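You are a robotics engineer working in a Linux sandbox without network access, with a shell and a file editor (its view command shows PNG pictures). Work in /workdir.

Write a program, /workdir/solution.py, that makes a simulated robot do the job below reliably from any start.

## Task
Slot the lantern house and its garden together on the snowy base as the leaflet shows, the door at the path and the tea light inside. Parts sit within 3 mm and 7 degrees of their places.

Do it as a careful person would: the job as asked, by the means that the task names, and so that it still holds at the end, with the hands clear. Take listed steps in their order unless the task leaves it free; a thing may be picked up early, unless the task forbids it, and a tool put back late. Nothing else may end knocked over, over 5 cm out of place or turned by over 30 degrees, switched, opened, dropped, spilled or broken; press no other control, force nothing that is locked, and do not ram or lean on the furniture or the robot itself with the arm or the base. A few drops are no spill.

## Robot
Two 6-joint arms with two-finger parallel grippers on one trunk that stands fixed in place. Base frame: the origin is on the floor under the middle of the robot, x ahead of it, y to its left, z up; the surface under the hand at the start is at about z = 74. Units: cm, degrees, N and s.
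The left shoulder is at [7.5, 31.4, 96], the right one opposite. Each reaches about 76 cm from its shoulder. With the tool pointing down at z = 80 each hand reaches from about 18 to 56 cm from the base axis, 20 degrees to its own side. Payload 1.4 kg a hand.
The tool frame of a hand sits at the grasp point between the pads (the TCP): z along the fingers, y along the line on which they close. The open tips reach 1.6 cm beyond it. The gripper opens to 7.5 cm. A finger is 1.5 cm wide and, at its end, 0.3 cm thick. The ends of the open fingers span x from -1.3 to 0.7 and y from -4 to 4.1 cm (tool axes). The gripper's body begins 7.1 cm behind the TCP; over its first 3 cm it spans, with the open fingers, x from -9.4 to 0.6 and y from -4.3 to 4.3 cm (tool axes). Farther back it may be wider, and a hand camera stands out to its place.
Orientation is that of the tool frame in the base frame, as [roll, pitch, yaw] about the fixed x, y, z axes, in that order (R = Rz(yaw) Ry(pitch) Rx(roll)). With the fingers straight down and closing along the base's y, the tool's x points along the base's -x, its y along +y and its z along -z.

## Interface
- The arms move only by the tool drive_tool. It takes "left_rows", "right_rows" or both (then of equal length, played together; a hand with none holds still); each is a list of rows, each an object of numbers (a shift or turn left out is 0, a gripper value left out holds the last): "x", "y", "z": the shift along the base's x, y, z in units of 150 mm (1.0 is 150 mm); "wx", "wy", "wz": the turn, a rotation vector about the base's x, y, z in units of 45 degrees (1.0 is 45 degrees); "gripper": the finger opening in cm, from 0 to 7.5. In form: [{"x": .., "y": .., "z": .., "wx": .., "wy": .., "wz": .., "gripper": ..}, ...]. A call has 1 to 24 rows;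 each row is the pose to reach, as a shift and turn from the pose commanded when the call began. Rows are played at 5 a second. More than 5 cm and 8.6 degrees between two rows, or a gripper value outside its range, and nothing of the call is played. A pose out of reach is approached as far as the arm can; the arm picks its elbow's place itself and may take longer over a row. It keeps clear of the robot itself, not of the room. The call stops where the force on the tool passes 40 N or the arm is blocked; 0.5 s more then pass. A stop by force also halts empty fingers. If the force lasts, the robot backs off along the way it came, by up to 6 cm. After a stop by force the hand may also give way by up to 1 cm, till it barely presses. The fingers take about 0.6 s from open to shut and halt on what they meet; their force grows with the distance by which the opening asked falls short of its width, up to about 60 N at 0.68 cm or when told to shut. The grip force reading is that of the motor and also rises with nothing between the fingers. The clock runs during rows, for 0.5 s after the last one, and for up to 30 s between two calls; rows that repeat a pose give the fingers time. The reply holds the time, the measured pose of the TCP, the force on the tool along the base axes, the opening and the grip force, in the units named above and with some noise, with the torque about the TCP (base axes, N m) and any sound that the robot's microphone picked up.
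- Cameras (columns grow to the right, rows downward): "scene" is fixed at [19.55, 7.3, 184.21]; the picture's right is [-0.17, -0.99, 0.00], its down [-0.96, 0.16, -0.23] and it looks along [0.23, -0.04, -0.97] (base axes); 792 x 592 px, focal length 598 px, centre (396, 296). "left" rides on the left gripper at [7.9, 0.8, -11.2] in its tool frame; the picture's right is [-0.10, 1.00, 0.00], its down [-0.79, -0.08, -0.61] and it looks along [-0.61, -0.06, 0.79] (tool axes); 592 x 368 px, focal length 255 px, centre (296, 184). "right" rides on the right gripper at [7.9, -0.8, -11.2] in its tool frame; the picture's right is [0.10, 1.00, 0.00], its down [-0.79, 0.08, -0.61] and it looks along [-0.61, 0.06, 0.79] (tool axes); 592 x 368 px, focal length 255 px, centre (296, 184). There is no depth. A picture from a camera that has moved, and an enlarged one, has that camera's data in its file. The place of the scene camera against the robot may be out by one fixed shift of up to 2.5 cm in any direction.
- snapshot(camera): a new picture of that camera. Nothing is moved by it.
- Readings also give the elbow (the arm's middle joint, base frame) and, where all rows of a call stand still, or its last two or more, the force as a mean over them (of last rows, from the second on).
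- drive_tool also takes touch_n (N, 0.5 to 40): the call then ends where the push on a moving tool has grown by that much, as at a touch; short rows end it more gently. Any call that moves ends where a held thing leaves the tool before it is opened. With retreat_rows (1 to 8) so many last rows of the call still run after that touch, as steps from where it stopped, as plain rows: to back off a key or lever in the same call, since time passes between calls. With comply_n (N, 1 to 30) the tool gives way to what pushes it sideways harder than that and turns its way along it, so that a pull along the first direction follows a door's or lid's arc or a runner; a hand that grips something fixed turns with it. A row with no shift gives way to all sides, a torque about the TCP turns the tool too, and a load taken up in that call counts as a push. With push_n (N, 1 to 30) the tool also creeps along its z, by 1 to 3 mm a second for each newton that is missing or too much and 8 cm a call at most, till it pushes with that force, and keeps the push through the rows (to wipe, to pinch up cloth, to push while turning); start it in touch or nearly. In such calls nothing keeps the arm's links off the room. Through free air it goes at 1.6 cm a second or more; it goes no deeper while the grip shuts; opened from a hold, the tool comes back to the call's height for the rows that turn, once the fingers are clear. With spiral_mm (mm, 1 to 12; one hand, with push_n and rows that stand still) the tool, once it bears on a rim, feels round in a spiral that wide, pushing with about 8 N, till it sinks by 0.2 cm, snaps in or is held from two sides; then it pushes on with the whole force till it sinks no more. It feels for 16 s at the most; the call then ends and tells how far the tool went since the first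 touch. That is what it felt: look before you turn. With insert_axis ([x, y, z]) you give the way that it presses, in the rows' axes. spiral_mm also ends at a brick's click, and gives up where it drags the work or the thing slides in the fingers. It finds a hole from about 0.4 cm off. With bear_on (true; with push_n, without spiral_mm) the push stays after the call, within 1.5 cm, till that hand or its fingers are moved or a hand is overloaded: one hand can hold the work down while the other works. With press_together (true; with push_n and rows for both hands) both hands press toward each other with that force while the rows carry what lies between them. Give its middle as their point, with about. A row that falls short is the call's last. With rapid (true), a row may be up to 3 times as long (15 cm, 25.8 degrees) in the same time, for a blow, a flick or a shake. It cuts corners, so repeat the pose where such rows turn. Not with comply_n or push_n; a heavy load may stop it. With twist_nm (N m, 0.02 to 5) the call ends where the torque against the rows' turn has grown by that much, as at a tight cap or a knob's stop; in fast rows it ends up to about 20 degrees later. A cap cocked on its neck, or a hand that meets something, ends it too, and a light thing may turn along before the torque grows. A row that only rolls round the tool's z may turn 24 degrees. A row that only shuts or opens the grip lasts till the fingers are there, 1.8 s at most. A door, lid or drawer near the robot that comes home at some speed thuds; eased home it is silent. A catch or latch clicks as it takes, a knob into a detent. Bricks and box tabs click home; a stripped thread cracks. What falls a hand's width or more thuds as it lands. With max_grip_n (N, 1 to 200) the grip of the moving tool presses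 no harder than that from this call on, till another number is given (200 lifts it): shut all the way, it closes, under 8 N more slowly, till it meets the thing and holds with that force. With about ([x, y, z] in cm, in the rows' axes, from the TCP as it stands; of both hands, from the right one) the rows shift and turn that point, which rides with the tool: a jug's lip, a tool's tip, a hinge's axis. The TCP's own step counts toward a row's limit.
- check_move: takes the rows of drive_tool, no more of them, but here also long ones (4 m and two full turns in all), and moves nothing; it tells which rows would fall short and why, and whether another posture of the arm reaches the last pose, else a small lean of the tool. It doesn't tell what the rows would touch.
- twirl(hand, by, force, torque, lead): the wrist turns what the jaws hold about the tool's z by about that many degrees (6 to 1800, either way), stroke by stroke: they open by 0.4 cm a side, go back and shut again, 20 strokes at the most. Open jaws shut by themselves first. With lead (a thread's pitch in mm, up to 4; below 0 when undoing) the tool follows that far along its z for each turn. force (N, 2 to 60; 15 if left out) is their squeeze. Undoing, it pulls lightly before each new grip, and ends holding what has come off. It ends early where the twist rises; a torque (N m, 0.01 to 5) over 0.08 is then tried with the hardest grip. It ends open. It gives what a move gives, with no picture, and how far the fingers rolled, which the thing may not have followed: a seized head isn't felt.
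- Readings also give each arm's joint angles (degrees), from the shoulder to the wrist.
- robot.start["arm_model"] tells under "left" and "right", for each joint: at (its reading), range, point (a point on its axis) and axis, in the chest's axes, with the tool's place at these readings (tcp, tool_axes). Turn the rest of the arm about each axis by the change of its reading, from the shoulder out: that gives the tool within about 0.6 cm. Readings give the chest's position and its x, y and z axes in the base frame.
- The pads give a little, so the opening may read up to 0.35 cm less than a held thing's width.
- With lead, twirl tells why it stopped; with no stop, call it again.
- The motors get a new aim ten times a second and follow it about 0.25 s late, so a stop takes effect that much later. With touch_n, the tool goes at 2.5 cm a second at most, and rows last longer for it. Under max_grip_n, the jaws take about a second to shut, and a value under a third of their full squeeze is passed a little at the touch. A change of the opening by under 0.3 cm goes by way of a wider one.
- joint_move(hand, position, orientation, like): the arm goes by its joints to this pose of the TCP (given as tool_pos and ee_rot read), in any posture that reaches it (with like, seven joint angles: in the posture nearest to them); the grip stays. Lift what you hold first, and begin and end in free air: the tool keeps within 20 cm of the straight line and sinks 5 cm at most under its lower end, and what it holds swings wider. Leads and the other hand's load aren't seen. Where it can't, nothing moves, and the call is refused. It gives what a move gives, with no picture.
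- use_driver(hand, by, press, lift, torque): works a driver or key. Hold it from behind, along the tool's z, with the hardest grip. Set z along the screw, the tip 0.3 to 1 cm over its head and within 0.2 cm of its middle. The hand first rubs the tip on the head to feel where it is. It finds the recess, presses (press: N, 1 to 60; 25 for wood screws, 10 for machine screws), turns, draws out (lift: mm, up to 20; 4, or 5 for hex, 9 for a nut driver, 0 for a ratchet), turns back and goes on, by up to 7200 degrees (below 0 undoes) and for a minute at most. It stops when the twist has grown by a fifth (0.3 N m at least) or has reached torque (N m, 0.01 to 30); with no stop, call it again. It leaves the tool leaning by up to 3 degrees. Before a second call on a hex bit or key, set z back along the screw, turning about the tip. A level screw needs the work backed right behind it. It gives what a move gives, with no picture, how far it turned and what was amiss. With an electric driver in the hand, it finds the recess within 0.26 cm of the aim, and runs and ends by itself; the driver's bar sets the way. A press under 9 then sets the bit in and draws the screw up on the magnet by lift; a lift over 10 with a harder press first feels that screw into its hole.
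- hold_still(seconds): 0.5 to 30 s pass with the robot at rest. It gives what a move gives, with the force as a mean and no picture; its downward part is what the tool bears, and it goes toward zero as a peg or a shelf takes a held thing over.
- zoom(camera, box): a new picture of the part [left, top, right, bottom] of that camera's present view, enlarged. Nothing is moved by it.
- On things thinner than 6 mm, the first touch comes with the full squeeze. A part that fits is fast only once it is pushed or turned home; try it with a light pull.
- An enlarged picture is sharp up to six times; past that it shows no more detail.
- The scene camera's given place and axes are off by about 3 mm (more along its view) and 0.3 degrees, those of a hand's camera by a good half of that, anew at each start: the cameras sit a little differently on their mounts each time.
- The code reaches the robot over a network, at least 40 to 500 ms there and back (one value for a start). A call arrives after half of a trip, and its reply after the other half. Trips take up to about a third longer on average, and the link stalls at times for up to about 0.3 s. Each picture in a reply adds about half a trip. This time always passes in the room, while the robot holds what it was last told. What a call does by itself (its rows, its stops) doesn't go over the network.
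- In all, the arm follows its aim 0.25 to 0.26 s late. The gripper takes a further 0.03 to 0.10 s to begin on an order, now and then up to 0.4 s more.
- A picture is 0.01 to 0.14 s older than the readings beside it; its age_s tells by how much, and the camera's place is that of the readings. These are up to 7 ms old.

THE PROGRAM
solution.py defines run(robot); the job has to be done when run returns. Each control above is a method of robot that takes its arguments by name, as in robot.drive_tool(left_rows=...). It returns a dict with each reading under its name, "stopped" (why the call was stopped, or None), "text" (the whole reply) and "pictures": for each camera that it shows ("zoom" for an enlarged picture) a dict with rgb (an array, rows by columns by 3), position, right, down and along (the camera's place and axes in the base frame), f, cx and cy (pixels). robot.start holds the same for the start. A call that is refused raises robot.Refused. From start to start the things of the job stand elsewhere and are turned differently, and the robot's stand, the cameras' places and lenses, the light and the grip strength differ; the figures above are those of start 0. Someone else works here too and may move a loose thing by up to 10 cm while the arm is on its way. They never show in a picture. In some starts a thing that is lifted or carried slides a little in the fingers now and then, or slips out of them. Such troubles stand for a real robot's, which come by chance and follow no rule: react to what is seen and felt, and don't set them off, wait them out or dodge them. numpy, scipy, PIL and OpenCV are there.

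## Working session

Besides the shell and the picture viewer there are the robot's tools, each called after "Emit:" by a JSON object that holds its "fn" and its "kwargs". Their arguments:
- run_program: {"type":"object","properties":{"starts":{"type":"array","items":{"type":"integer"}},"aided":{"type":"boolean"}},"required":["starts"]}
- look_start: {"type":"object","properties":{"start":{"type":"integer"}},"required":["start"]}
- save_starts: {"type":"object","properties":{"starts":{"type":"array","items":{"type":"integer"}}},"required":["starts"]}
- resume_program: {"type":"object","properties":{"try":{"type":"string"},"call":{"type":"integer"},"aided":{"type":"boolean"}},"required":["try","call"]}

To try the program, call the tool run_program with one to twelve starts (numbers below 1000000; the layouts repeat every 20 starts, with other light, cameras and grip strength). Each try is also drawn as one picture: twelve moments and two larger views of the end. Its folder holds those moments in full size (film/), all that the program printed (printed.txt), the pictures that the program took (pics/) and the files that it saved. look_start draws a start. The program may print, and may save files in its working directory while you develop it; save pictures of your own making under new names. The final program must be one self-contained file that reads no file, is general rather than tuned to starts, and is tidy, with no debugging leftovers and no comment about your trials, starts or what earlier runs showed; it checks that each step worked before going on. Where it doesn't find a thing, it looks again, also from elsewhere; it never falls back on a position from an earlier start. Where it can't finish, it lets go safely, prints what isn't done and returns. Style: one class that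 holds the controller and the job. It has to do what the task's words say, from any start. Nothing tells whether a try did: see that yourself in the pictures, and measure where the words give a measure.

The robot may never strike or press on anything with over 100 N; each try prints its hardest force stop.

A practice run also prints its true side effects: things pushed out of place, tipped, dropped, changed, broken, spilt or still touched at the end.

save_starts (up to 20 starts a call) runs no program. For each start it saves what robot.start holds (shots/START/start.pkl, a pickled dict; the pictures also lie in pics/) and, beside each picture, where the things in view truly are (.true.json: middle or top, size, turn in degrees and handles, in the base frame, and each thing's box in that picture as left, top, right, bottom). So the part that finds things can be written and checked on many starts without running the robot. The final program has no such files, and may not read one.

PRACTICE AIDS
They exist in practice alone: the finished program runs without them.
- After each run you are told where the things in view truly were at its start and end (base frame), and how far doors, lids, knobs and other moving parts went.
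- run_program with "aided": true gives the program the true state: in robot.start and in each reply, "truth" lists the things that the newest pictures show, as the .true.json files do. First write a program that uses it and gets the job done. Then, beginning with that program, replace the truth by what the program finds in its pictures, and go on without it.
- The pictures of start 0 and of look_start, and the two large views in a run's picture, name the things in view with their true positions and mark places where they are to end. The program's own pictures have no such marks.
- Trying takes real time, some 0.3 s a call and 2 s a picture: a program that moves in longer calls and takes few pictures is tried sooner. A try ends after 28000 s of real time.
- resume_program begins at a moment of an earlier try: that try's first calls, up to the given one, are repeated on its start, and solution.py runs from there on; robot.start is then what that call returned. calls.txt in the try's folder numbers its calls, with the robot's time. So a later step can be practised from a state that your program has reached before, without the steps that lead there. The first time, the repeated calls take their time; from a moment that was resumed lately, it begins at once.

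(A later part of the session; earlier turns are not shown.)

```bash
cd /workdir; cat dev/hooks.py; cat dev/make.sh dev/pa.sh dev/brief.sh dev/f.sh; cat dev/ed.py
```

```text
# ---- dev hooks
import time, pickle, json, os, traceback
np.set_printoptions(precision=2,suppress=True,linewidth=220)
TRUTH={}
class Tap:
    def __init__(s,r): s.r=r; s.start=r.start; s.Refused=r.Refused; s.n=0; s.pics=0; s.note(r.start)
    def note(s,rep):
        if rep.get('truth'):
            seen={}
            for t in rep['truth']: seen.setdefault(t['name'],[]).append(t)
            TRUTH.update(seen)
        if 'clock' in rep: s.clock=rep['clock']
    def __getattr__(s,k):
        f=getattr(s.r,k)
        def g(**kw):
            rep=f(**kw); s.n+=1; s.pics+=k in('snapshot','zoom'); s.note(rep)
            if k=='drive_tool':
                extra=[l for l in rep['text'].split('\n') if l.strip() and not l.startswith(('left_','right_','chest','clock')) and 'joints allow' not in l]
                if extra: log('   !',' | '.join(extra).replace('; the commanded pose is now the measured one','')[:150])
            return rep
        return g
LOG=open('log.txt','w'); T0=time.time(); TAP=None
import builtins
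def log(*a): builtins.print('%4.0f c%d'%(time.time()-T0,TAP.n if TAP else 0),*a,file=LOG,flush=True)
def overlay(view,things,wanted,k=1,spacing=5):
    s=edge_samples(view,things,wanted,spacing)
    im=cv2.resize(np.clip(view.rgb,0,255).astype(np.uint8),None,fx=k,fy=k,interpolation=cv2.INTER_CUBIC)
    if len(s.owner):
        off,mer=edge_peaks(view,s,4); good=((mer>0.25)&(abs(off)<1+np.hypot(.7,.012*view.f/s.depth)[:,None])).any(1)
        for p,g in zip(s.pixels,good): cv2.circle(im,tuple(int(v) for v in np.round((p*k-0.5)*16)),14,(0,255,0) if g else (255,0,255),-1,cv2.LINE_AA,4)
    return im
def dump(b,views,tag,extra=()):
    th=b.things()+[e for e in extra if not e.known]; want=[t for t in th if t is not b.trunk and 'hand' not in t.name]
    im=np.hstack([overlay(v,th,want,1.5) for v in views])
    cv2.imwrite('o%03d_%s.jpg'%(TAP.n,tag.replace(' ','_')),im[...,::-1],[1,88])
def state(b,views,tag):
    d={k:v for k,v in vars(b).items() if k not in('robot','reply')}; d['reply']={k:v for k,v in b.reply.items() if k not in('pictures',)}
    vs=[Record(camera=v.camera,f=v.f,centre=v.centre,rgb=v.rgb.astype(np.uint8)) for v in views]
    import gzip; pickle.dump((d,vs,dict(TRUTH)),gzip.open('s%03d_%s.pk'%(TAP.n,tag.replace(' ','_')),'wb',1))
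def pack(b):
    nm=lambda p:None if p is None else p.name
    return dict(placed=getattr(b,'base_placed',None),errors=b.errors.copy(),doubt=b.doubt.copy(),leaflet=(b.leaflet.pose,b.leaflet.share,b.leaflet.amount),
        arms=[dict(skew=a.skew,command=a.command,read=a.read,mount=a.mount,cam=a.camera.pose,load=nm(a.load),origin=getattr(a,'origin',None),width=a.width,parked=a.parked) for a in b.arms],
        parts={n:dict(pose=i.pose,parent=nm(i.parent),known=i.known,seen=getattr(i,'seen',i.known or i.flat),lead=i.lead,share=i.share,amount=i.amount) for n,i in b.parts.items()})
def unpack(st,robot,reply):
    b=Builder.__new__(Builder)
    fake=Record(start=dict(reply,pictures={h:dict(position=[0,0,0],right=[1,0,0],down=[0,1,0],along=[0,0,1]) for h in SIDE}))
    Builder.__init__(b,fake); b.robot=robot; b.errors,b.doubt=st['errors'],st['doubt']; b.leaflet.pose,b.leaflet.share,b.leaflet.amount=st['leaflet']
    frames={**b.frames,**{a.tool.name:a.tool for a in b.arms},None:None}
    for a,d in zip(b.arms,st['arms']):
        a.command,a.read,a.mount,a.camera.pose,a.load,a.width,a.parked=d['command'],d['read'],d['mount'],d['cam'],frames[d['load']],d['width'],d['parked']
    for n,d in st['parts'].items():
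        i=b.parts[n]; i.pose,i.parent,i.known,i.lead,i.share,i.amount=d['pose'],frames[d['parent']],d['known'],d['lead'],d['share'],d['amount']
        i.seen=d.get('seen',i.known or i.flat)
    b.base_placed=st['placed'] if st.get('placed') is not None else b.parts['tea light'].parent is not None
    for a,d in zip(b.arms,st['arms']): a.origin=d.get('origin'); a.skew=d.get('skew',np.eye(4))
    b.update_arms(); return b
def read_look(f):
    import gzip
    pre,reply,read,vs,tr,board=pickle.load(gzip.open(f)); d,hand,loose,points=pickle.loads(pre)
    if 'trunk' in d: d=pack(Record(**d))
    return d,hand,loose,points,reply,read,vs,tr,board
def resume(robot,f):
    global TAP,B
    d,hand,loose,points,reply,read,vs,tr,board=read_look('/workdir/runs/'+f)
    TRUTH.update(tr); BOARD.update(board); TAP=Tap(robot); TAP.n=int(f[-6:-3])-len(vs); B=unpack(d,TAP,reply)
    arm=[a for a in B.arms if a.hand==hand][0]; B.look(arm,[B.parts[n] for n in loose],points); return B,arm
def shot(arm,tag,zoom=None):
    p=TAP.snapshot(camera=arm.hand)['pictures'][arm.hand]
    if zoom is not None: p=TAP.zoom(camera=arm.hand,box=zoom)['pictures']['zoom']
    cv2.imwrite('x%03d_%s.png'%(TAP.n,tag),np.asarray(p['rgb'])[...,::-1])
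KEY={'base':'snowy base','tea light':'battery tea light','roof':'folded roof','fence':'picket fence','gable':'gable wall','tabbed half':'tabbed tree half','pointed half':'pointed tree half','leaflet':'lantern house leaflet'}
BOARD={}
def truth_frame(robot):
    tr=robot.start.get('truth')
    if not tr: return
    g=lambda n:[t for t in tr if n in t['name']]
    if g('door') and len(g('gable'))==2:
        d=np.array(g('door')[0]['centre'][:2]); m=np.mean([t['centre'][:2] for t in g('gable')],0); v=d-m; yaw=np.degrees(np.arctan2(v[1],v[0])-np.arctan2(40.6,-3))
        BOARD['pose']=planar(*(d+m)/2,74.9,yaw)@shift(10.5,-1.2); return
    if not g('board'): return
    b=g('board')[0]; yaw=b['yaw']+90
    if g('door') and len(g('gable'))==2:
        v=np.array(g('door')[0]['centre'][:2])-np.mean([t['centre'][:2] for t in g('gable')],0); yaw=np.degrees(np.arctan2(v[1],v[0])-np.arctan2(40.6,-3))
    BOARD['pose']=planar(*b['centre'][:2],74.9,yaw)
def versus(item):
    if not BOARD: return ''
    n=item.name.replace('first ','').replace('second ',''); L=TRUTH.get(KEY.get(n,n),[])
    if not L: return 'no truth'
    c=middle(item); P=apply(inv(BOARD['pose']),[t['centre'] for t in L]); i=norm(P-c,axis=1).argmin(); t=L[i]
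    return 'err %s yaw %.1f/%.1f tilt %.1f/%s'%(c-P[i],yaw_of(world(item)),wrap(t['yaw']-yaw_of(BOARD['pose'])),tilt_of(world(item)),t['tilt'])
def patch(name,after):
    f=getattr(Builder,name)
    def g(self,*a,**k):
        t=time.time(); r=f(self,*a,**k); after(self,r,time.time()-t,*a,**k); return r
    setattr(Builder,name,g)
_look=Builder.look; VIEWS=[]
patch('picture',lambda s,r,t,*a:VIEWS.__setitem__(slice(None),[r])); patch('close_up',lambda s,r,t,*a:VIEWS.append(r))
def look(self,arm,loose,points=None):
    t=time.time(); p=arm.tool.pose.copy(); before=[world(i) for i in loose]
    if SAVE: pre=pickle.dumps((pack(self),arm.hand,[i.name for i in loose],points))
    r=_look(self,arm,loose,points)
    log('  look',arm.hand,r is not None,to_vector(inv(p)@arm.tool.pose),'board %.2f/%d'%(self.board.share,self.board.amount))
    for i,w in zip(loose,before):
        if i.amount>5: log('      ',i.name,'%.2f/%d'%(i.share,i.amount),to_vector(inv(w)@world(i)),versus(i))
    if SAVE:
        import gzip; pickle.dump((pre,{k:v for k,v in self.reply.items() if k!='pictures'},arm.read,[dict(f=v.f,cx=v.centre[0],cy=v.centre[1],rgb=cv2.imencode('.png',v.rgb.astype(np.uint8),[16,1])[1]) for v in VIEWS],dict(TRUTH),BOARD),gzip.open('l%03d.pk'%TAP.n,'wb',1))
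    return r
Builder.look=look
_rec=recognise
def recognise(views,clues,things,item,poses,rise,rock):
    t=time.time()
    r=_rec(views,clues,things,item,poses,rise,rock); log('  recognise',item.name,len(views),middle(item),'%.2f/%d sure %.2f'%(item.share,item.amount,r),versus(item),'%.1fs'%(time.time()-t)); return r
_tw=compare_twin
def compare_twin(view,things,item):
    _tw(view,things,item); log('  twin',item.name,'lead %.0f %.2f/%d'%(item.lead,item.share,item.amount),versus(item))
patch('fit_camera',lambda s,r,t,arm:log('camera',arm.hand,to_vector(arm.camera.pose@inv(arm.mount)),np.array([f.share for f in arm.fingers])))
SAVE=True
import builtins
def print(*a,**k):
    builtins.print(*a,**k)
    if LOG is not sys.stdout: log('NOTE',*a)
import sys
def before(name,first):
    f=getattr(Builder,name)
    def g(self,*a,**k): first(self,*a,**k); return f(self,*a,**k)
    setattr(Builder,name,g)
gv=lambda g:to_vector(g.pose@shift(z=FINGERTIP)@FINGERS_DOWN)
before('deliver',lambda s,item,w:log('STEP',item.name,w.step.on if w.step else 'HANDOVER',w.arm.hand,'%.1f'%w.cost,gv(w.grasp),'w %.1f'%w.grasp.width,*(() if w.step and w.step.on!='board' else (to_vector(w.goal),)),*(() if w.step else (gv(w.take),))))
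before('carry_base',lambda s,w:log('STEP base',w.arm.hand,to_vector(w.path[0]),to_vector(w.path[-1])))
before('settle',lambda s,arm,goal:log('  hover',to_vector(inv(goal)@arm.tool.pose)))
before('survey',lambda s,*a:log('SURVEY',*a))
patch('feel_to',lambda s,r,t,arm,goal,*a:log('  feel left %.2f'%r,'F',s.reply[arm.hand+'_force']))
patch('set_fingers',lambda s,r,t,arm,o,*a:o==0 and log('  closed gap %.2f'%arm.gap))
patch('plan_route',lambda s,r,t,st:(t>5 or r.cost>=NO_WAY) and log('  route',st.name,'%.1f'%r.cost,'%.0fs'%t))
def _rv(s,r,t,it,tol=None):
    if r and tol in (None,0.7): return
    st=STEP_OF[it.name]; d=to_vector(inv(world(s.frames[st.on])@st.seats)@world(it))
    log('  released',st.name,d[norm(d,axis=1).argmin()],'%.2f/%d'%(it.share,it.amount),'SITS' if it.parent else 'not seated')
patch('review',_rv)
def _init(s,r,t,robot):
    global B; B=s
patch('__init__',_init)
_run=run
def run(robot):
    global TAP
    truth_frame(robot); TAP=Tap(robot)
    try: _run(TAP)
    except Exception: log(traceback.format_exc()); print('EXC')
    final(B)
def go_on(b,outlooks=0):
    b.get_ready=lambda:None
    if not outlooks:
        sv=b.survey
        def once(*a): b.survey=sv
        b.survey=once
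    try: b.build()
    except InterruptedError as e: print('Stopping',e)
    b.finish(); print('undone',[e.name for e in b.undone()]); final(b)
def final(b):
    B0=TRUTH.get('snowy base')
    if not B0: return
    P=planar(*B0[0]['centre'][:2],B0[0]['centre'][2]+0.9,B0[0]['yaw'])
    for st in STEPS:
        it=b.parts[st.name]; n=st.name.replace('first ','').replace('second ',''); L=TRUTH.get(KEY.get(n,n),[])
        seat=(ROOF_SEAT if st.on=='roof' else np.eye(4))@st.seats[0]; c=apply(seat,[(it.shape.low+it.shape.high)/2])[0]
        if not L: continue
        Q=apply(inv(P),[t['centre'] for t in L])-c; i=norm(Q,axis=1).argmin()
        log('FINAL',st.name,Q[i],'yaw %.0f tilt %s'%(wrap(L[i]['yaw']-B0[0]['yaw']-yaw_of(seat)),L[i]['tilt']))
#!/bin/bash
cd /workdir; cat src/[a-g]_*.py dev/hooks.py $1 > solution.py; python3 -m pyflakes solution.py 2>/dev/null | head; python3 -c "import ast;ast.parse(open('solution.py').read())"
cd /workdir; python3 dev/plan_all.py 0 1 2 3 4 5 6 7 8 9 > /tmp/pa0.txt 2>&1 & python3 dev/plan_all.py 10 11 12 13 14 15 16 17 18 19 > /tmp/pa1.txt 2>&1; wait; cat /tmp/pa0.txt /tmp/pa1.txt
#!/bin/bash
grep -E 'STEP|!|fail|released|False|route|Error|NOTE|SURVEY' $1/log.txt | grep -v 'changed by as much' | cut -c6-${2:-150} | sed 's/  */ /g'
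#!/bin/bash
awk "/$2/,/$3/" /workdir/runs/$1/log.txt | cut -c6-${4:-170} | sed 's/  */ /g' | grep -v 'changed by as much'
def edit(p,pairs):
    p='/workdir/src/'+p if '/' not in p else p
    s=open(p).read()
    for a,b in pairs:
        assert a in s,(p,a)
        s=s.replace(a,b,1)
    open(p,'w').write(s)
def block(p,a,b,new):
    p='/workdir/src/'+p if '/' not in p else p
    s=open(p).read(); i=s.index(a); j=s.index(b,i) if b else len(s)
    open(p,'w').write(s[:i]+new+s[j:])
```

```bash
cd /workdir; cat src/a_geometry.py
```

```text
"""Builds the lantern house on its snowy base, step by step as the leaflet shows.

Every part has a solid model. The models are fitted to the edges in the pictures, which gives the
places of the parts and the true place of each hand; each grasp and insertion is aimed by that.
Units: cm and degrees. Poses are 4 x 4 matrices.
"""
from collections import Counter
from itertools import product
from types import SimpleNamespace as Record

import cv2
import numpy as np
from scipy import ndimage
from scipy.interpolate import interp1d
from scipy.linalg import block_diag
from scipy.optimize import least_squares
from scipy.spatial import ConvexHull, KDTree
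from scipy.spatial.transform import Rotation

# ---------------------------------------------------------------------------------------- poses

norm, RANDOM = np.linalg.norm, np.random.default_rng(0)
AROUND, NO_POINTS = np.r_[np.eye(3), -np.eye(3)], np.zeros((0, 3))


def inv(pose):
    back = np.swapaxes(pose, -1, -2).copy()
    back[..., :3, 3] = -np.einsum('...ij,...j->...i', back[..., :3, :3], pose[..., :3, 3])
    back[..., 3, :3] = 0
    return back


def shift(x=0.0, y=0.0, z=0.0):
    pose = np.zeros(np.broadcast(x, y, z).shape + (4, 4)) + np.eye(4)
    pose[..., 0, 3], pose[..., 1, 3], pose[..., 2, 3] = x, y, z
    return pose


def turn(axis, degrees):
    i, j = {'x': (1, 2), 'y': (2, 0), 'z': (0, 1)}[axis]
    cos, sin = np.cos(np.radians(degrees)), np.sin(np.radians(degrees))
    pose = np.zeros(np.shape(degrees) + (4, 4)) + np.eye(4)
    pose[..., i, i], pose[..., i, j], pose[..., j, i], pose[..., j, j] = cos, -sin, sin, cos
    return pose


def planar(x, y, z, yaw):
    return shift(x, y, z) @ turn('z', yaw)


def raised(pose, height):
    return shift(z=height) @ pose


def from_vector(vector):
    """The pose of a shift and a rotation vector."""
    vector = np.asarray(vector, float)
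    pose = shift(vector[..., 0], vector[..., 1], vector[..., 2])
    pose[..., :3, :3] = Rotation.from_rotvec(vector[..., 3:], degrees=True).as_matrix()
    return pose


def to_vector(pose):
    rotation = Rotation.from_matrix(pose[..., :3, :3]).as_rotvec(degrees=True)
    return np.concatenate([pose[..., :3, 3], rotation], -1)


def tidy(pose):
    return from_vector(to_vector(pose))


def apply(pose, points):
    return np.asarray(points, float) @ np.swapaxes(pose[..., :3, :3], -1, -2) + pose[..., None, :3, 3]


def yaw_of(pose):
    return np.degrees(np.arctan2(pose[..., 1, 0], pose[..., 0, 0]))


def tilt_of(pose):
    return np.degrees(np.arccos(np.clip(pose[..., 2, 2], -1, 1)))


def wrap(degrees):
    return (degrees + 180) % 360 - 180


def apart(a, b):
    """Distance and angle between two poses."""
    vector = to_vector(inv(a) @ b)
    return norm(vector[..., :3], axis=-1), norm(vector[..., 3:], axis=-1)


def between(start, goal, shares):
    """Poses at these shares of the straight way."""
    vector = to_vector(inv(start) @ goal)
    return start @ from_vector(np.outer(shares, vector))


def row_shares(start, goal, step, degrees):
    distance, angle = apart(start, goal)
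    count = int(max(1, np.ceil(distance / step), np.ceil(angle / degrees)))
    return np.arange(1, count + 1) / count


# ------------------------------------------------------------------------------------- the arms

SIDE = {'left': 1, 'right': -1}
SHOULDER_X, SHOULDER_Y, SHOULDER_Z, SHOULDER_OUT = 6.0, 30.0, 96.0, 2.0
UPPER_ARM, FOREARM, WRIST = 26.4, 25.225, 7.4
STRAIGHT_ELBOW, LEAST_ELBOW, EASY_ELBOW = 13.78, 26, 42
ARM_REACH = 45.0
WRIST_TO_TCP = shift(4.4, 0, 16.63)
FINGERTIP = 1.6
FINGERS_DOWN = turn('y', 180)
JOINT_LOW = np.array([-100, -40, 25, -60, 25, -118])
JOINT_HIGH = np.array([100, 110, 160, 88, 155, 118])
ROW_LIMITS = np.array([3.0, 7.5, 4, 4, 4, 0.12])  # for the tool's shift and turn, the big joints and the stretch


def forward(hand, joints):
    """Tool pose for joint angles (any leading shape)."""
    side = SIDE[hand]
    swing, shoulder, elbow, pitch, lean, roll = np.moveaxis(np.asarray(joints, float), -1, 0)
    return (shift(SHOULDER_X, side * SHOULDER_Y, SHOULDER_Z) @ turn('z', -side * swing) @ shift(SHOULDER_OUT)
            @ turn('y', shoulder) @ shift(z=UPPER_ARM) @ turn('y', elbow - STRAIGHT_ELBOW) @ shift(z=FOREARM)
            @ turn('y', pitch + STRAIGHT_ELBOW - 180) @ shift(z=-WRIST) @ turn('x', side * (lean - 90))
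            @ turn('z', side * roll) @ FINGERS_DOWN @ WRIST_TO_TCP)


def inverse(hand, pose, least_elbow=STRAIGHT_ELBOW):
    """Joint angles for tool poses; the hand falls short where the elbow would have to open further."""
    side = SIDE[hand]
    wrist = pose @ inv(WRIST_TO_TCP) @ FINGERS_DOWN
    x, y, z = np.moveaxis(wrist[..., :3, 3] - [SHOULDER_X, side * SHOULDER_Y, SHOULDER_Z], -1, 0)
    swing = np.degrees(np.arctan2(y, x))
    local = turn('z', -swing) @ wrist
    out = np.arctan2(-local[..., 0, 2], local[..., 2, 2])
    lean = np.degrees(np.arcsin(np.clip(-local[..., 1, 2], -1, 1)))
    roll = np.degrees(np.arctan2(local[..., 1, 0], local[..., 1, 1]))
    reach, rise = np.hypot(x, y) - SHOULDER_OUT - WRIST * np.sin(out), z + WRIST * np.cos(out)
    cos = (reach ** 2 + rise ** 2 - UPPER_ARM ** 2 - FOREARM ** 2) / (2 * UPPER_ARM * FOREARM)
    bend = np.maximum(np.arccos(np.clip(cos, -1, 1)), np.radians(least_elbow - STRAIGHT_ELBOW))
    shoulder = 90 - np.degrees(np.arctan2(rise, reach)
                               + np.arctan2(FOREARM * np.sin(bend), UPPER_ARM + FOREARM * np.cos(bend)))
    elbow = STRAIGHT_ELBOW + np.degrees(bend)
    return np.stack([-side * swing, shoulder, elbow, 180 - np.degrees(out) - shoulder - elbow,
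                     90 + side * lean, side * roll], -1)


def rows_through(hand, joints):
    """Joint angles from the first of these through the others, near enough together to be rows.
    A nearly straight elbow bends slowly, or else the hand would stray far from where it is read."""
    rows = [joints[0]]
    for start, goal in zip(joints, joints[1:]):
        fine = np.linspace(start, goal, 41)
        poses, stretch = forward(hand, fine), 1 / np.sin(np.radians(np.maximum(fine[:, 2] - STRAIGHT_ELBOW, 10)))
        changes = np.column_stack([*apart(poses[:-1], poses[1:]), abs(np.diff(np.c_[fine[:, :3], stretch], axis=0))])
        counts = np.r_[0, np.cumsum((changes / ROW_LIMITS).max(1) + 1e-9)]
        shares = np.linspace(0, 1, int(np.ceil(counts[-1])) + 1)[1:]
        rows.append(interp1d(counts / counts[-1], fine, axis=0)(shares))
    return np.vstack(rows)


def joint_margin(joints):
    return np.minimum(joints - JOINT_LOW, JOINT_HIGH - joints).min(-1)


def hand_pose(x, y, z, heading=0.0, tilt=0.0):
    """A tool pose whose camera looks along the heading, with the fingers tilted that way."""
    return planar(x, y, z, heading) @ turn('y', -tilt) @ FINGERS_DOWN
```

```bash
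cd /workdir; cat src/c_vision.py | sed -n 330,507p; grep -n "def snowman_shape" -A22 src/b_models.py
```

```text
    """Sums the weights on a level grid; returns it with the coordinate of each row and column."""
    edges = np.arange(-half, half + cell, cell)
    grid = np.histogram2d(points[:, 0], points[:, 1], (edges, edges), weights=weights)[0]
    return grid.astype(np.float32), edges[:-1] + cell / 2


def fit_board(view, free):
    """Moves the frame that carries the camera till the board's colour lies on the board and the table's beside it."""
    pixels, rgb = balanced_colours(view)
    size = view.size[::-1] // 2
    teal, oak = (ndimage.binary_opening(((colour_angle(rgb, colour) < limit) & (rgb.sum(1) > 120)).reshape(size),
                                        iterations=2) for colour, limit in ((TEAL, 0.12), (OAK, 0.07)))
    if teal.sum() < 1500:
        return
    hull = cv2.convexHull(np.argwhere(teal)[:, ::-1].astype(np.int32))
    inside = cv2.fillConvexPoly(np.zeros(size, np.uint8), hull, 1) > 0
    outline = inside & ~ndimage.binary_erosion(inside)
    on_edge = ndimage.binary_dilation(teal) & ndimage.binary_dilation(oak & ~inside, iterations=4)
    pixels, on_edge, start = pixels[outline.ravel()], on_edge[outline], free.item.pose

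    def misses(step):
        free.item.pose = start
        nudge(free, free.root @ step)
        outside = (abs(on_level(view, pixels, 0)[:, :2]) - BOARD_HALF).max(1)
        return np.r_[np.where(on_edge, outside, np.maximum(outside, 0)), 0.3 * step]

    rough = least_squares(misses, np.zeros(6), loss='soft_l1').x
    misses(least_squares(misses, rough, loss='cauchy', f_scale=0.4).x)


def colour_gap(a, b):
    """How unlike two colours are; shade counts for little."""
    return np.hypot(colour_angle(a, b), 0.1 * np.log((norm(a, axis=-1) + 1) / norm(b, axis=-1)))


def sightings(view, things, item):
    """Patches of the item's colours that the known things don't account for: their middles and their areas."""
    pixels, rgb = balanced_colours(view)
    own = np.min([colour_gap(rgb, HALF_SHADE * np.array(colour)) for colour in item.colours], 0)
    pixels, rgb, own = pixels[own < 0.12], rgb[own < 0.12], own[own < 0.12]
    _, owner, expected, _ = cast(view, things, pixels)
    level, width = min(item.shape.size) / 2, max(item.shape.size) / 1.5
    points = on_level(view, pixels, level)[(own + 0.02 < colour_gap(rgb, expected)) & (owner < len(things))]
    grid, axis = spot_map(points, (2 * norm(points - world(view.camera)[:3, 3], axis=1) / view.f) ** 2)
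    patch = (cv2.GaussianBlur(grid, (0, 0), width) - cv2.GaussianBlur(grid, (0, 0), 2 * width)) * 2 * np.pi * width ** 2
    peaks = np.argwhere((patch == ndimage.maximum_filter(patch, 7)) & (patch > 0.03 * width ** 2))
    return np.c_[axis[peaks], np.full(len(peaks), level)], patch[tuple(peaks.T)]


def middle(item):
    return apply(world(item), [item.shape.centre])[0]


def corners_of(item):
    return apply(world(item), item.shape.corners)


def resting(model, pose):
    """The shape turned as in the pose, with its middle over the origin and its lowest point on it."""
    return shift(*-apply(pose, [model.centre])[0, :2], -apply(pose, model.corners)[:, 2].min()) @ pose


def lying(item, spot, yaw, rest):
    """The item's pose when it rests on the ground with its middle over the spot."""
    return planar(*spot[:2], ground(np.asarray(spot)), yaw) @ resting(item.shape, rest)


def settled(item):
    """The pose into which the item falls when it is let go on level ground."""
    turned = min((world(item) @ inv(rest) for rest in item.rests), key=tilt_of)
    return lying(item, middle(item), yaw_of(turned), inv(turned) @ world(item))


def upright_freedom(item, slide, rise, rock, spin):
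    return freedom(item, [slide, slide, rise, rock, rock, spin], shift(*middle(item)))


def evidence(item):
    return item.amount * (2 * item.share - 1)


def colour_clue(view, things, model, spot):
    """The view round a spot, at five pixels a cm: how deep the known things lie, and how strongly each pixel speaks
    for each of the model's colours rather than for them, sharp and blurred."""
    half, distance = int(3 * max(model.size)) + 20, apply(inv(world(view.camera)), [spot])[0, 2]
    scale, middle_pixel = 5 * max(distance, 5) / view.f, project(view, [spot])[0]
    clue = Record(camera=view.camera, screens=view.screens, f=view.f * scale, centre=(view.centre - middle_pixel) * scale + half)
    grid = np.indices((2 * half, 2 * half))[::-1].transpose(1, 2, 0) + 0.5
    pixels = (grid - half) / scale + middle_pixel
    rgb = sample_image(view.rgb, pixels) * balance(view)
    depth, owner, expected, _ = (a.reshape(grid.shape[:2] + a.shape[1:]) for a in cast(clue, things, grid.reshape(-1, 2)))
    shown = ((pixels > 0) & (pixels < view.size) & (abs(grid - half) < half - 1)).all(-1)
    known = ndimage.maximum_filter(np.exp(-(colour_gap(rgb, expected) / 0.09) ** 2), 3)
    own = np.exp(-(colour_gap(rgb, HALF_SHADE * model.dots.palette[:, None, None]) / 0.09) ** 2)
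    odds = np.log((own + 0.05) / (known + 0.15)).clip(-1.5, 1.5).astype(np.float32) * (owner < len(things))
    clue.depth, clue.odds = np.where(shown, depth, 0), [ndimage.gaussian_filter(odds, (0, blur, blur)) for blur in (0, 2)]
    return clue


def colour_merit(clues, model, poses, rough=False):
    """For each pose, the odds summed over what is seen of the model, and that area."""
    some, total, area = slice(None, None, 1 + rough), 0, 0
    points, normals, tones = model.dots.points[some], model.dots.normals[some], model.dots.tones[some]
    for clue in clues:
        relative = inv(world(clue.camera)) @ poses
        x, y, z = relative[:, :3].transpose(1, 0, 2).astype(np.float32) @ np.c_[points, np.ones(len(points))].T.astype(np.float32)
        z = np.maximum(z, 1)
        column, row = ((at + clue.f * a / z).clip(0, len(clue.depth) - 1).astype(np.int16) for at, a in zip(clue.centre, (x, y)))
        facing = np.maximum(inv(relative)[:, :3, 3] @ normals.T - (points * normals).sum(1), 0)
        weight = facing / z ** 3 * (z < clue.depth[row, column] + 0.4) * (clue.f / 5) ** 2 * model.dots.area * some.step
        total, area = total + (weight * clue.odds[rough][tones, row, column]).sum(1), area + weight.sum(1)
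    return total, area


def likely_poses(clues, item, spot, floor):
    """A few poses near the spot, in any turn, in which the item covers what has its colours and keeps above the floor."""
    model, count = item.shape, 16000
    eye, centre = world(clues[-1].camera)[:3, 3], shift(*model.centre)
    rocks = from_vector(RANDOM.normal(size=(count, 6)) * RANDOM.choice([3, 12, 40, 200], (count, 1)) * [0, 0, 0, 1, 1, 0])
    turns = turn('z', RANDOM.uniform(0, 360, count)) @ rocks @ RANDOM.choice(item.rests, count) @ inv(centre)
    heights = ground(spot) + RANDOM.choice([0, 0, 0.8, BASE_HEIGHT], count) - apply(turns, model.corners)[..., 2].min(1)
    places = eye + np.outer((heights - eye[2]) / (spot[2] - eye[2]), spot - eye)
    poses = shift(*(places + RANDOM.normal(size=(count, 3)) * [1, 1, 0] * max(model.size) / 6).T) @ turns

    def merit(tries, rough):
        corners = apply(tries, model.corners)
        above = (corners[..., 2] - floor(corners)).min(1)
        total, area = colour_merit(clues, model, tries, rough)
        return total - (area + 5) * np.maximum(0.1 * above, -above)

    merits = merit(poses, True)
    for keep, spread in ((300, 0.8), (200, 0.6), (100, 0.45), (60, 0.3), (40, 0.2), (30, 0.12)):
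        steps = RANDOM.normal(size=(6000, 6)) * spread * np.repeat([1, 100 / max(model.size)], 3)
        steps[::6000 // keep] = 0
        tries = poses[np.argsort(-merits)[:keep], None] @ (centre @ from_vector(steps) @ inv(centre)).reshape(keep, -1, 4, 4)
        merits = merit(tries.reshape(-1, 4, 4), spread > 0.4).reshape(keep, -1)
        poses, merits = tries[np.arange(keep), merits.argmax(1)], merits.max(1)
    best = []
    for pose in poses[np.argsort(-merits)]:
        twins = apply(pose @ turn('z', np.array([0, 180 * item.flat])), model.skin)
        if all(norm(twins - apply(other, model.skin), axis=2).mean(1).min() > 0.7 for other in best):
            best.append(pose)
    return best[:8]


def recognise(views, clues, things, item, poses, rise, rock):
    """Tries the item near each of the poses and leaves it in the one that fits best, by edges and by colours.
    Returns how sure that is; at about 1 there is no doubt."""
    slide, things, trials, fits = 0.25 + 0.1 * max(item.shape.size), things + [item], [], []
    for item.pose in poses:
        trials.append((search(views[-1], things, [item], upright_freedom(item, slide, rise, rock, 10), 200), item.pose))
    for _, item.pose in sorted(trials, key=lambda trial: -trial[0])[:5]:
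        search(views[-1], things, [item], upright_freedom(item, slide / 3, rise, rock, 4), 300)
        refine(views, things, [item], [upright_freedom(item, 0.5, rise, rock, 5)], (6, 4))
        (merit,), (area,) = colour_merit(clues, item.shape, item.pose[None])
        fits.append((evidence(item) + 2 * merit, item.pose, item.share, item.amount, merit / (area + 1)))
    _, item.pose, item.share, item.amount, tint = max(fits, key=lambda fit: fit[0])
    return (item.share + 0.2 * min(tint, 1)) * (item.amount > 45)


def compare_twin(view, things, item):
    """Weighs the item's pose against the turned one that looks nearly the same, and keeps the likelier."""
    fits, start = [], item.pose
    for yaw in (0, item.twin):
        item.pose = start @ turn('z', yaw)
        search(view, things, [item], upright_freedom(item, 0.3, 0.15, 2, 3), 300)
        refine([view], things, [item], [upright_freedom(item, 0.4, 0.2, 2, 3)], (6, 4))
        fits.append((evidence(item), item.pose, item.share, item.amount))
    lead = item.lead + fits[0][0] - fits[1][0]
    item.lead, (_, item.pose, item.share, item.amount) = abs(lead), fits[int(lead < 0)]


def zoom_box(view, points):
    """The part of the picture, in its own proportions, that holds the points."""
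    pixels = project(view, points).clip(0, view.size)
    size = view.size * np.clip(((pixels.max(0) - pixels.min(0) + 16) / view.size).max(), 1 / 5.5, 0.6)
    corner = np.clip((pixels.max(0) + pixels.min(0) - size) / 2, 0, view.size - size)
    return [int(value) for value in (*corner, *(corner + size))]
141:def snowman_shape():
142-    return shape([tab(0.9, WHITE), ply(ellipse(0, 2.05, 1.5, 1.5, 20), WHITE), ply(ellipse(0, 4.15, 1.05, 1.05), WHITE),
143-                  ply(rectangle(-0.95, 0.95, 5, 5.25), BLACK), ply(rectangle(-0.6, 0.6, 5.25, 6.4), BLACK),
144-                  printed(symmetric([(0.75, 3.15), (0.7, 3.52)]), RED)])
145-
146-
147-def lathed(profile, count, colour):
148-    """A round piece with these radii at these heights."""
149-    return solid([(x, y, z) for radius, z in profile for x, y in ellipse(0, 0, radius, radius, count)], colour)
150-
151-
152-def light_shape():
153-    return shape([lathed([(1.66, 0), (1.8, 0.16), (1.79, 1.58)], 24, WHITE),
154-                  lathed([(0.2, 1.58), (0.37, 2.25), (0.25, 2.85), (0.04, 3.45)], 8, FLAME)])
155-
156-
157-ROOF_INSIDE, ROOF_RIDGE, CHIMNEY_X = 4.59, 5.01, 2.0
158-
159-
160-def roof_shape():
161-    """Its origin lies on the table when it stands on its eaves; x runs along the ridge."""
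162-    solids = []
163-    for s in (1, -1):
```

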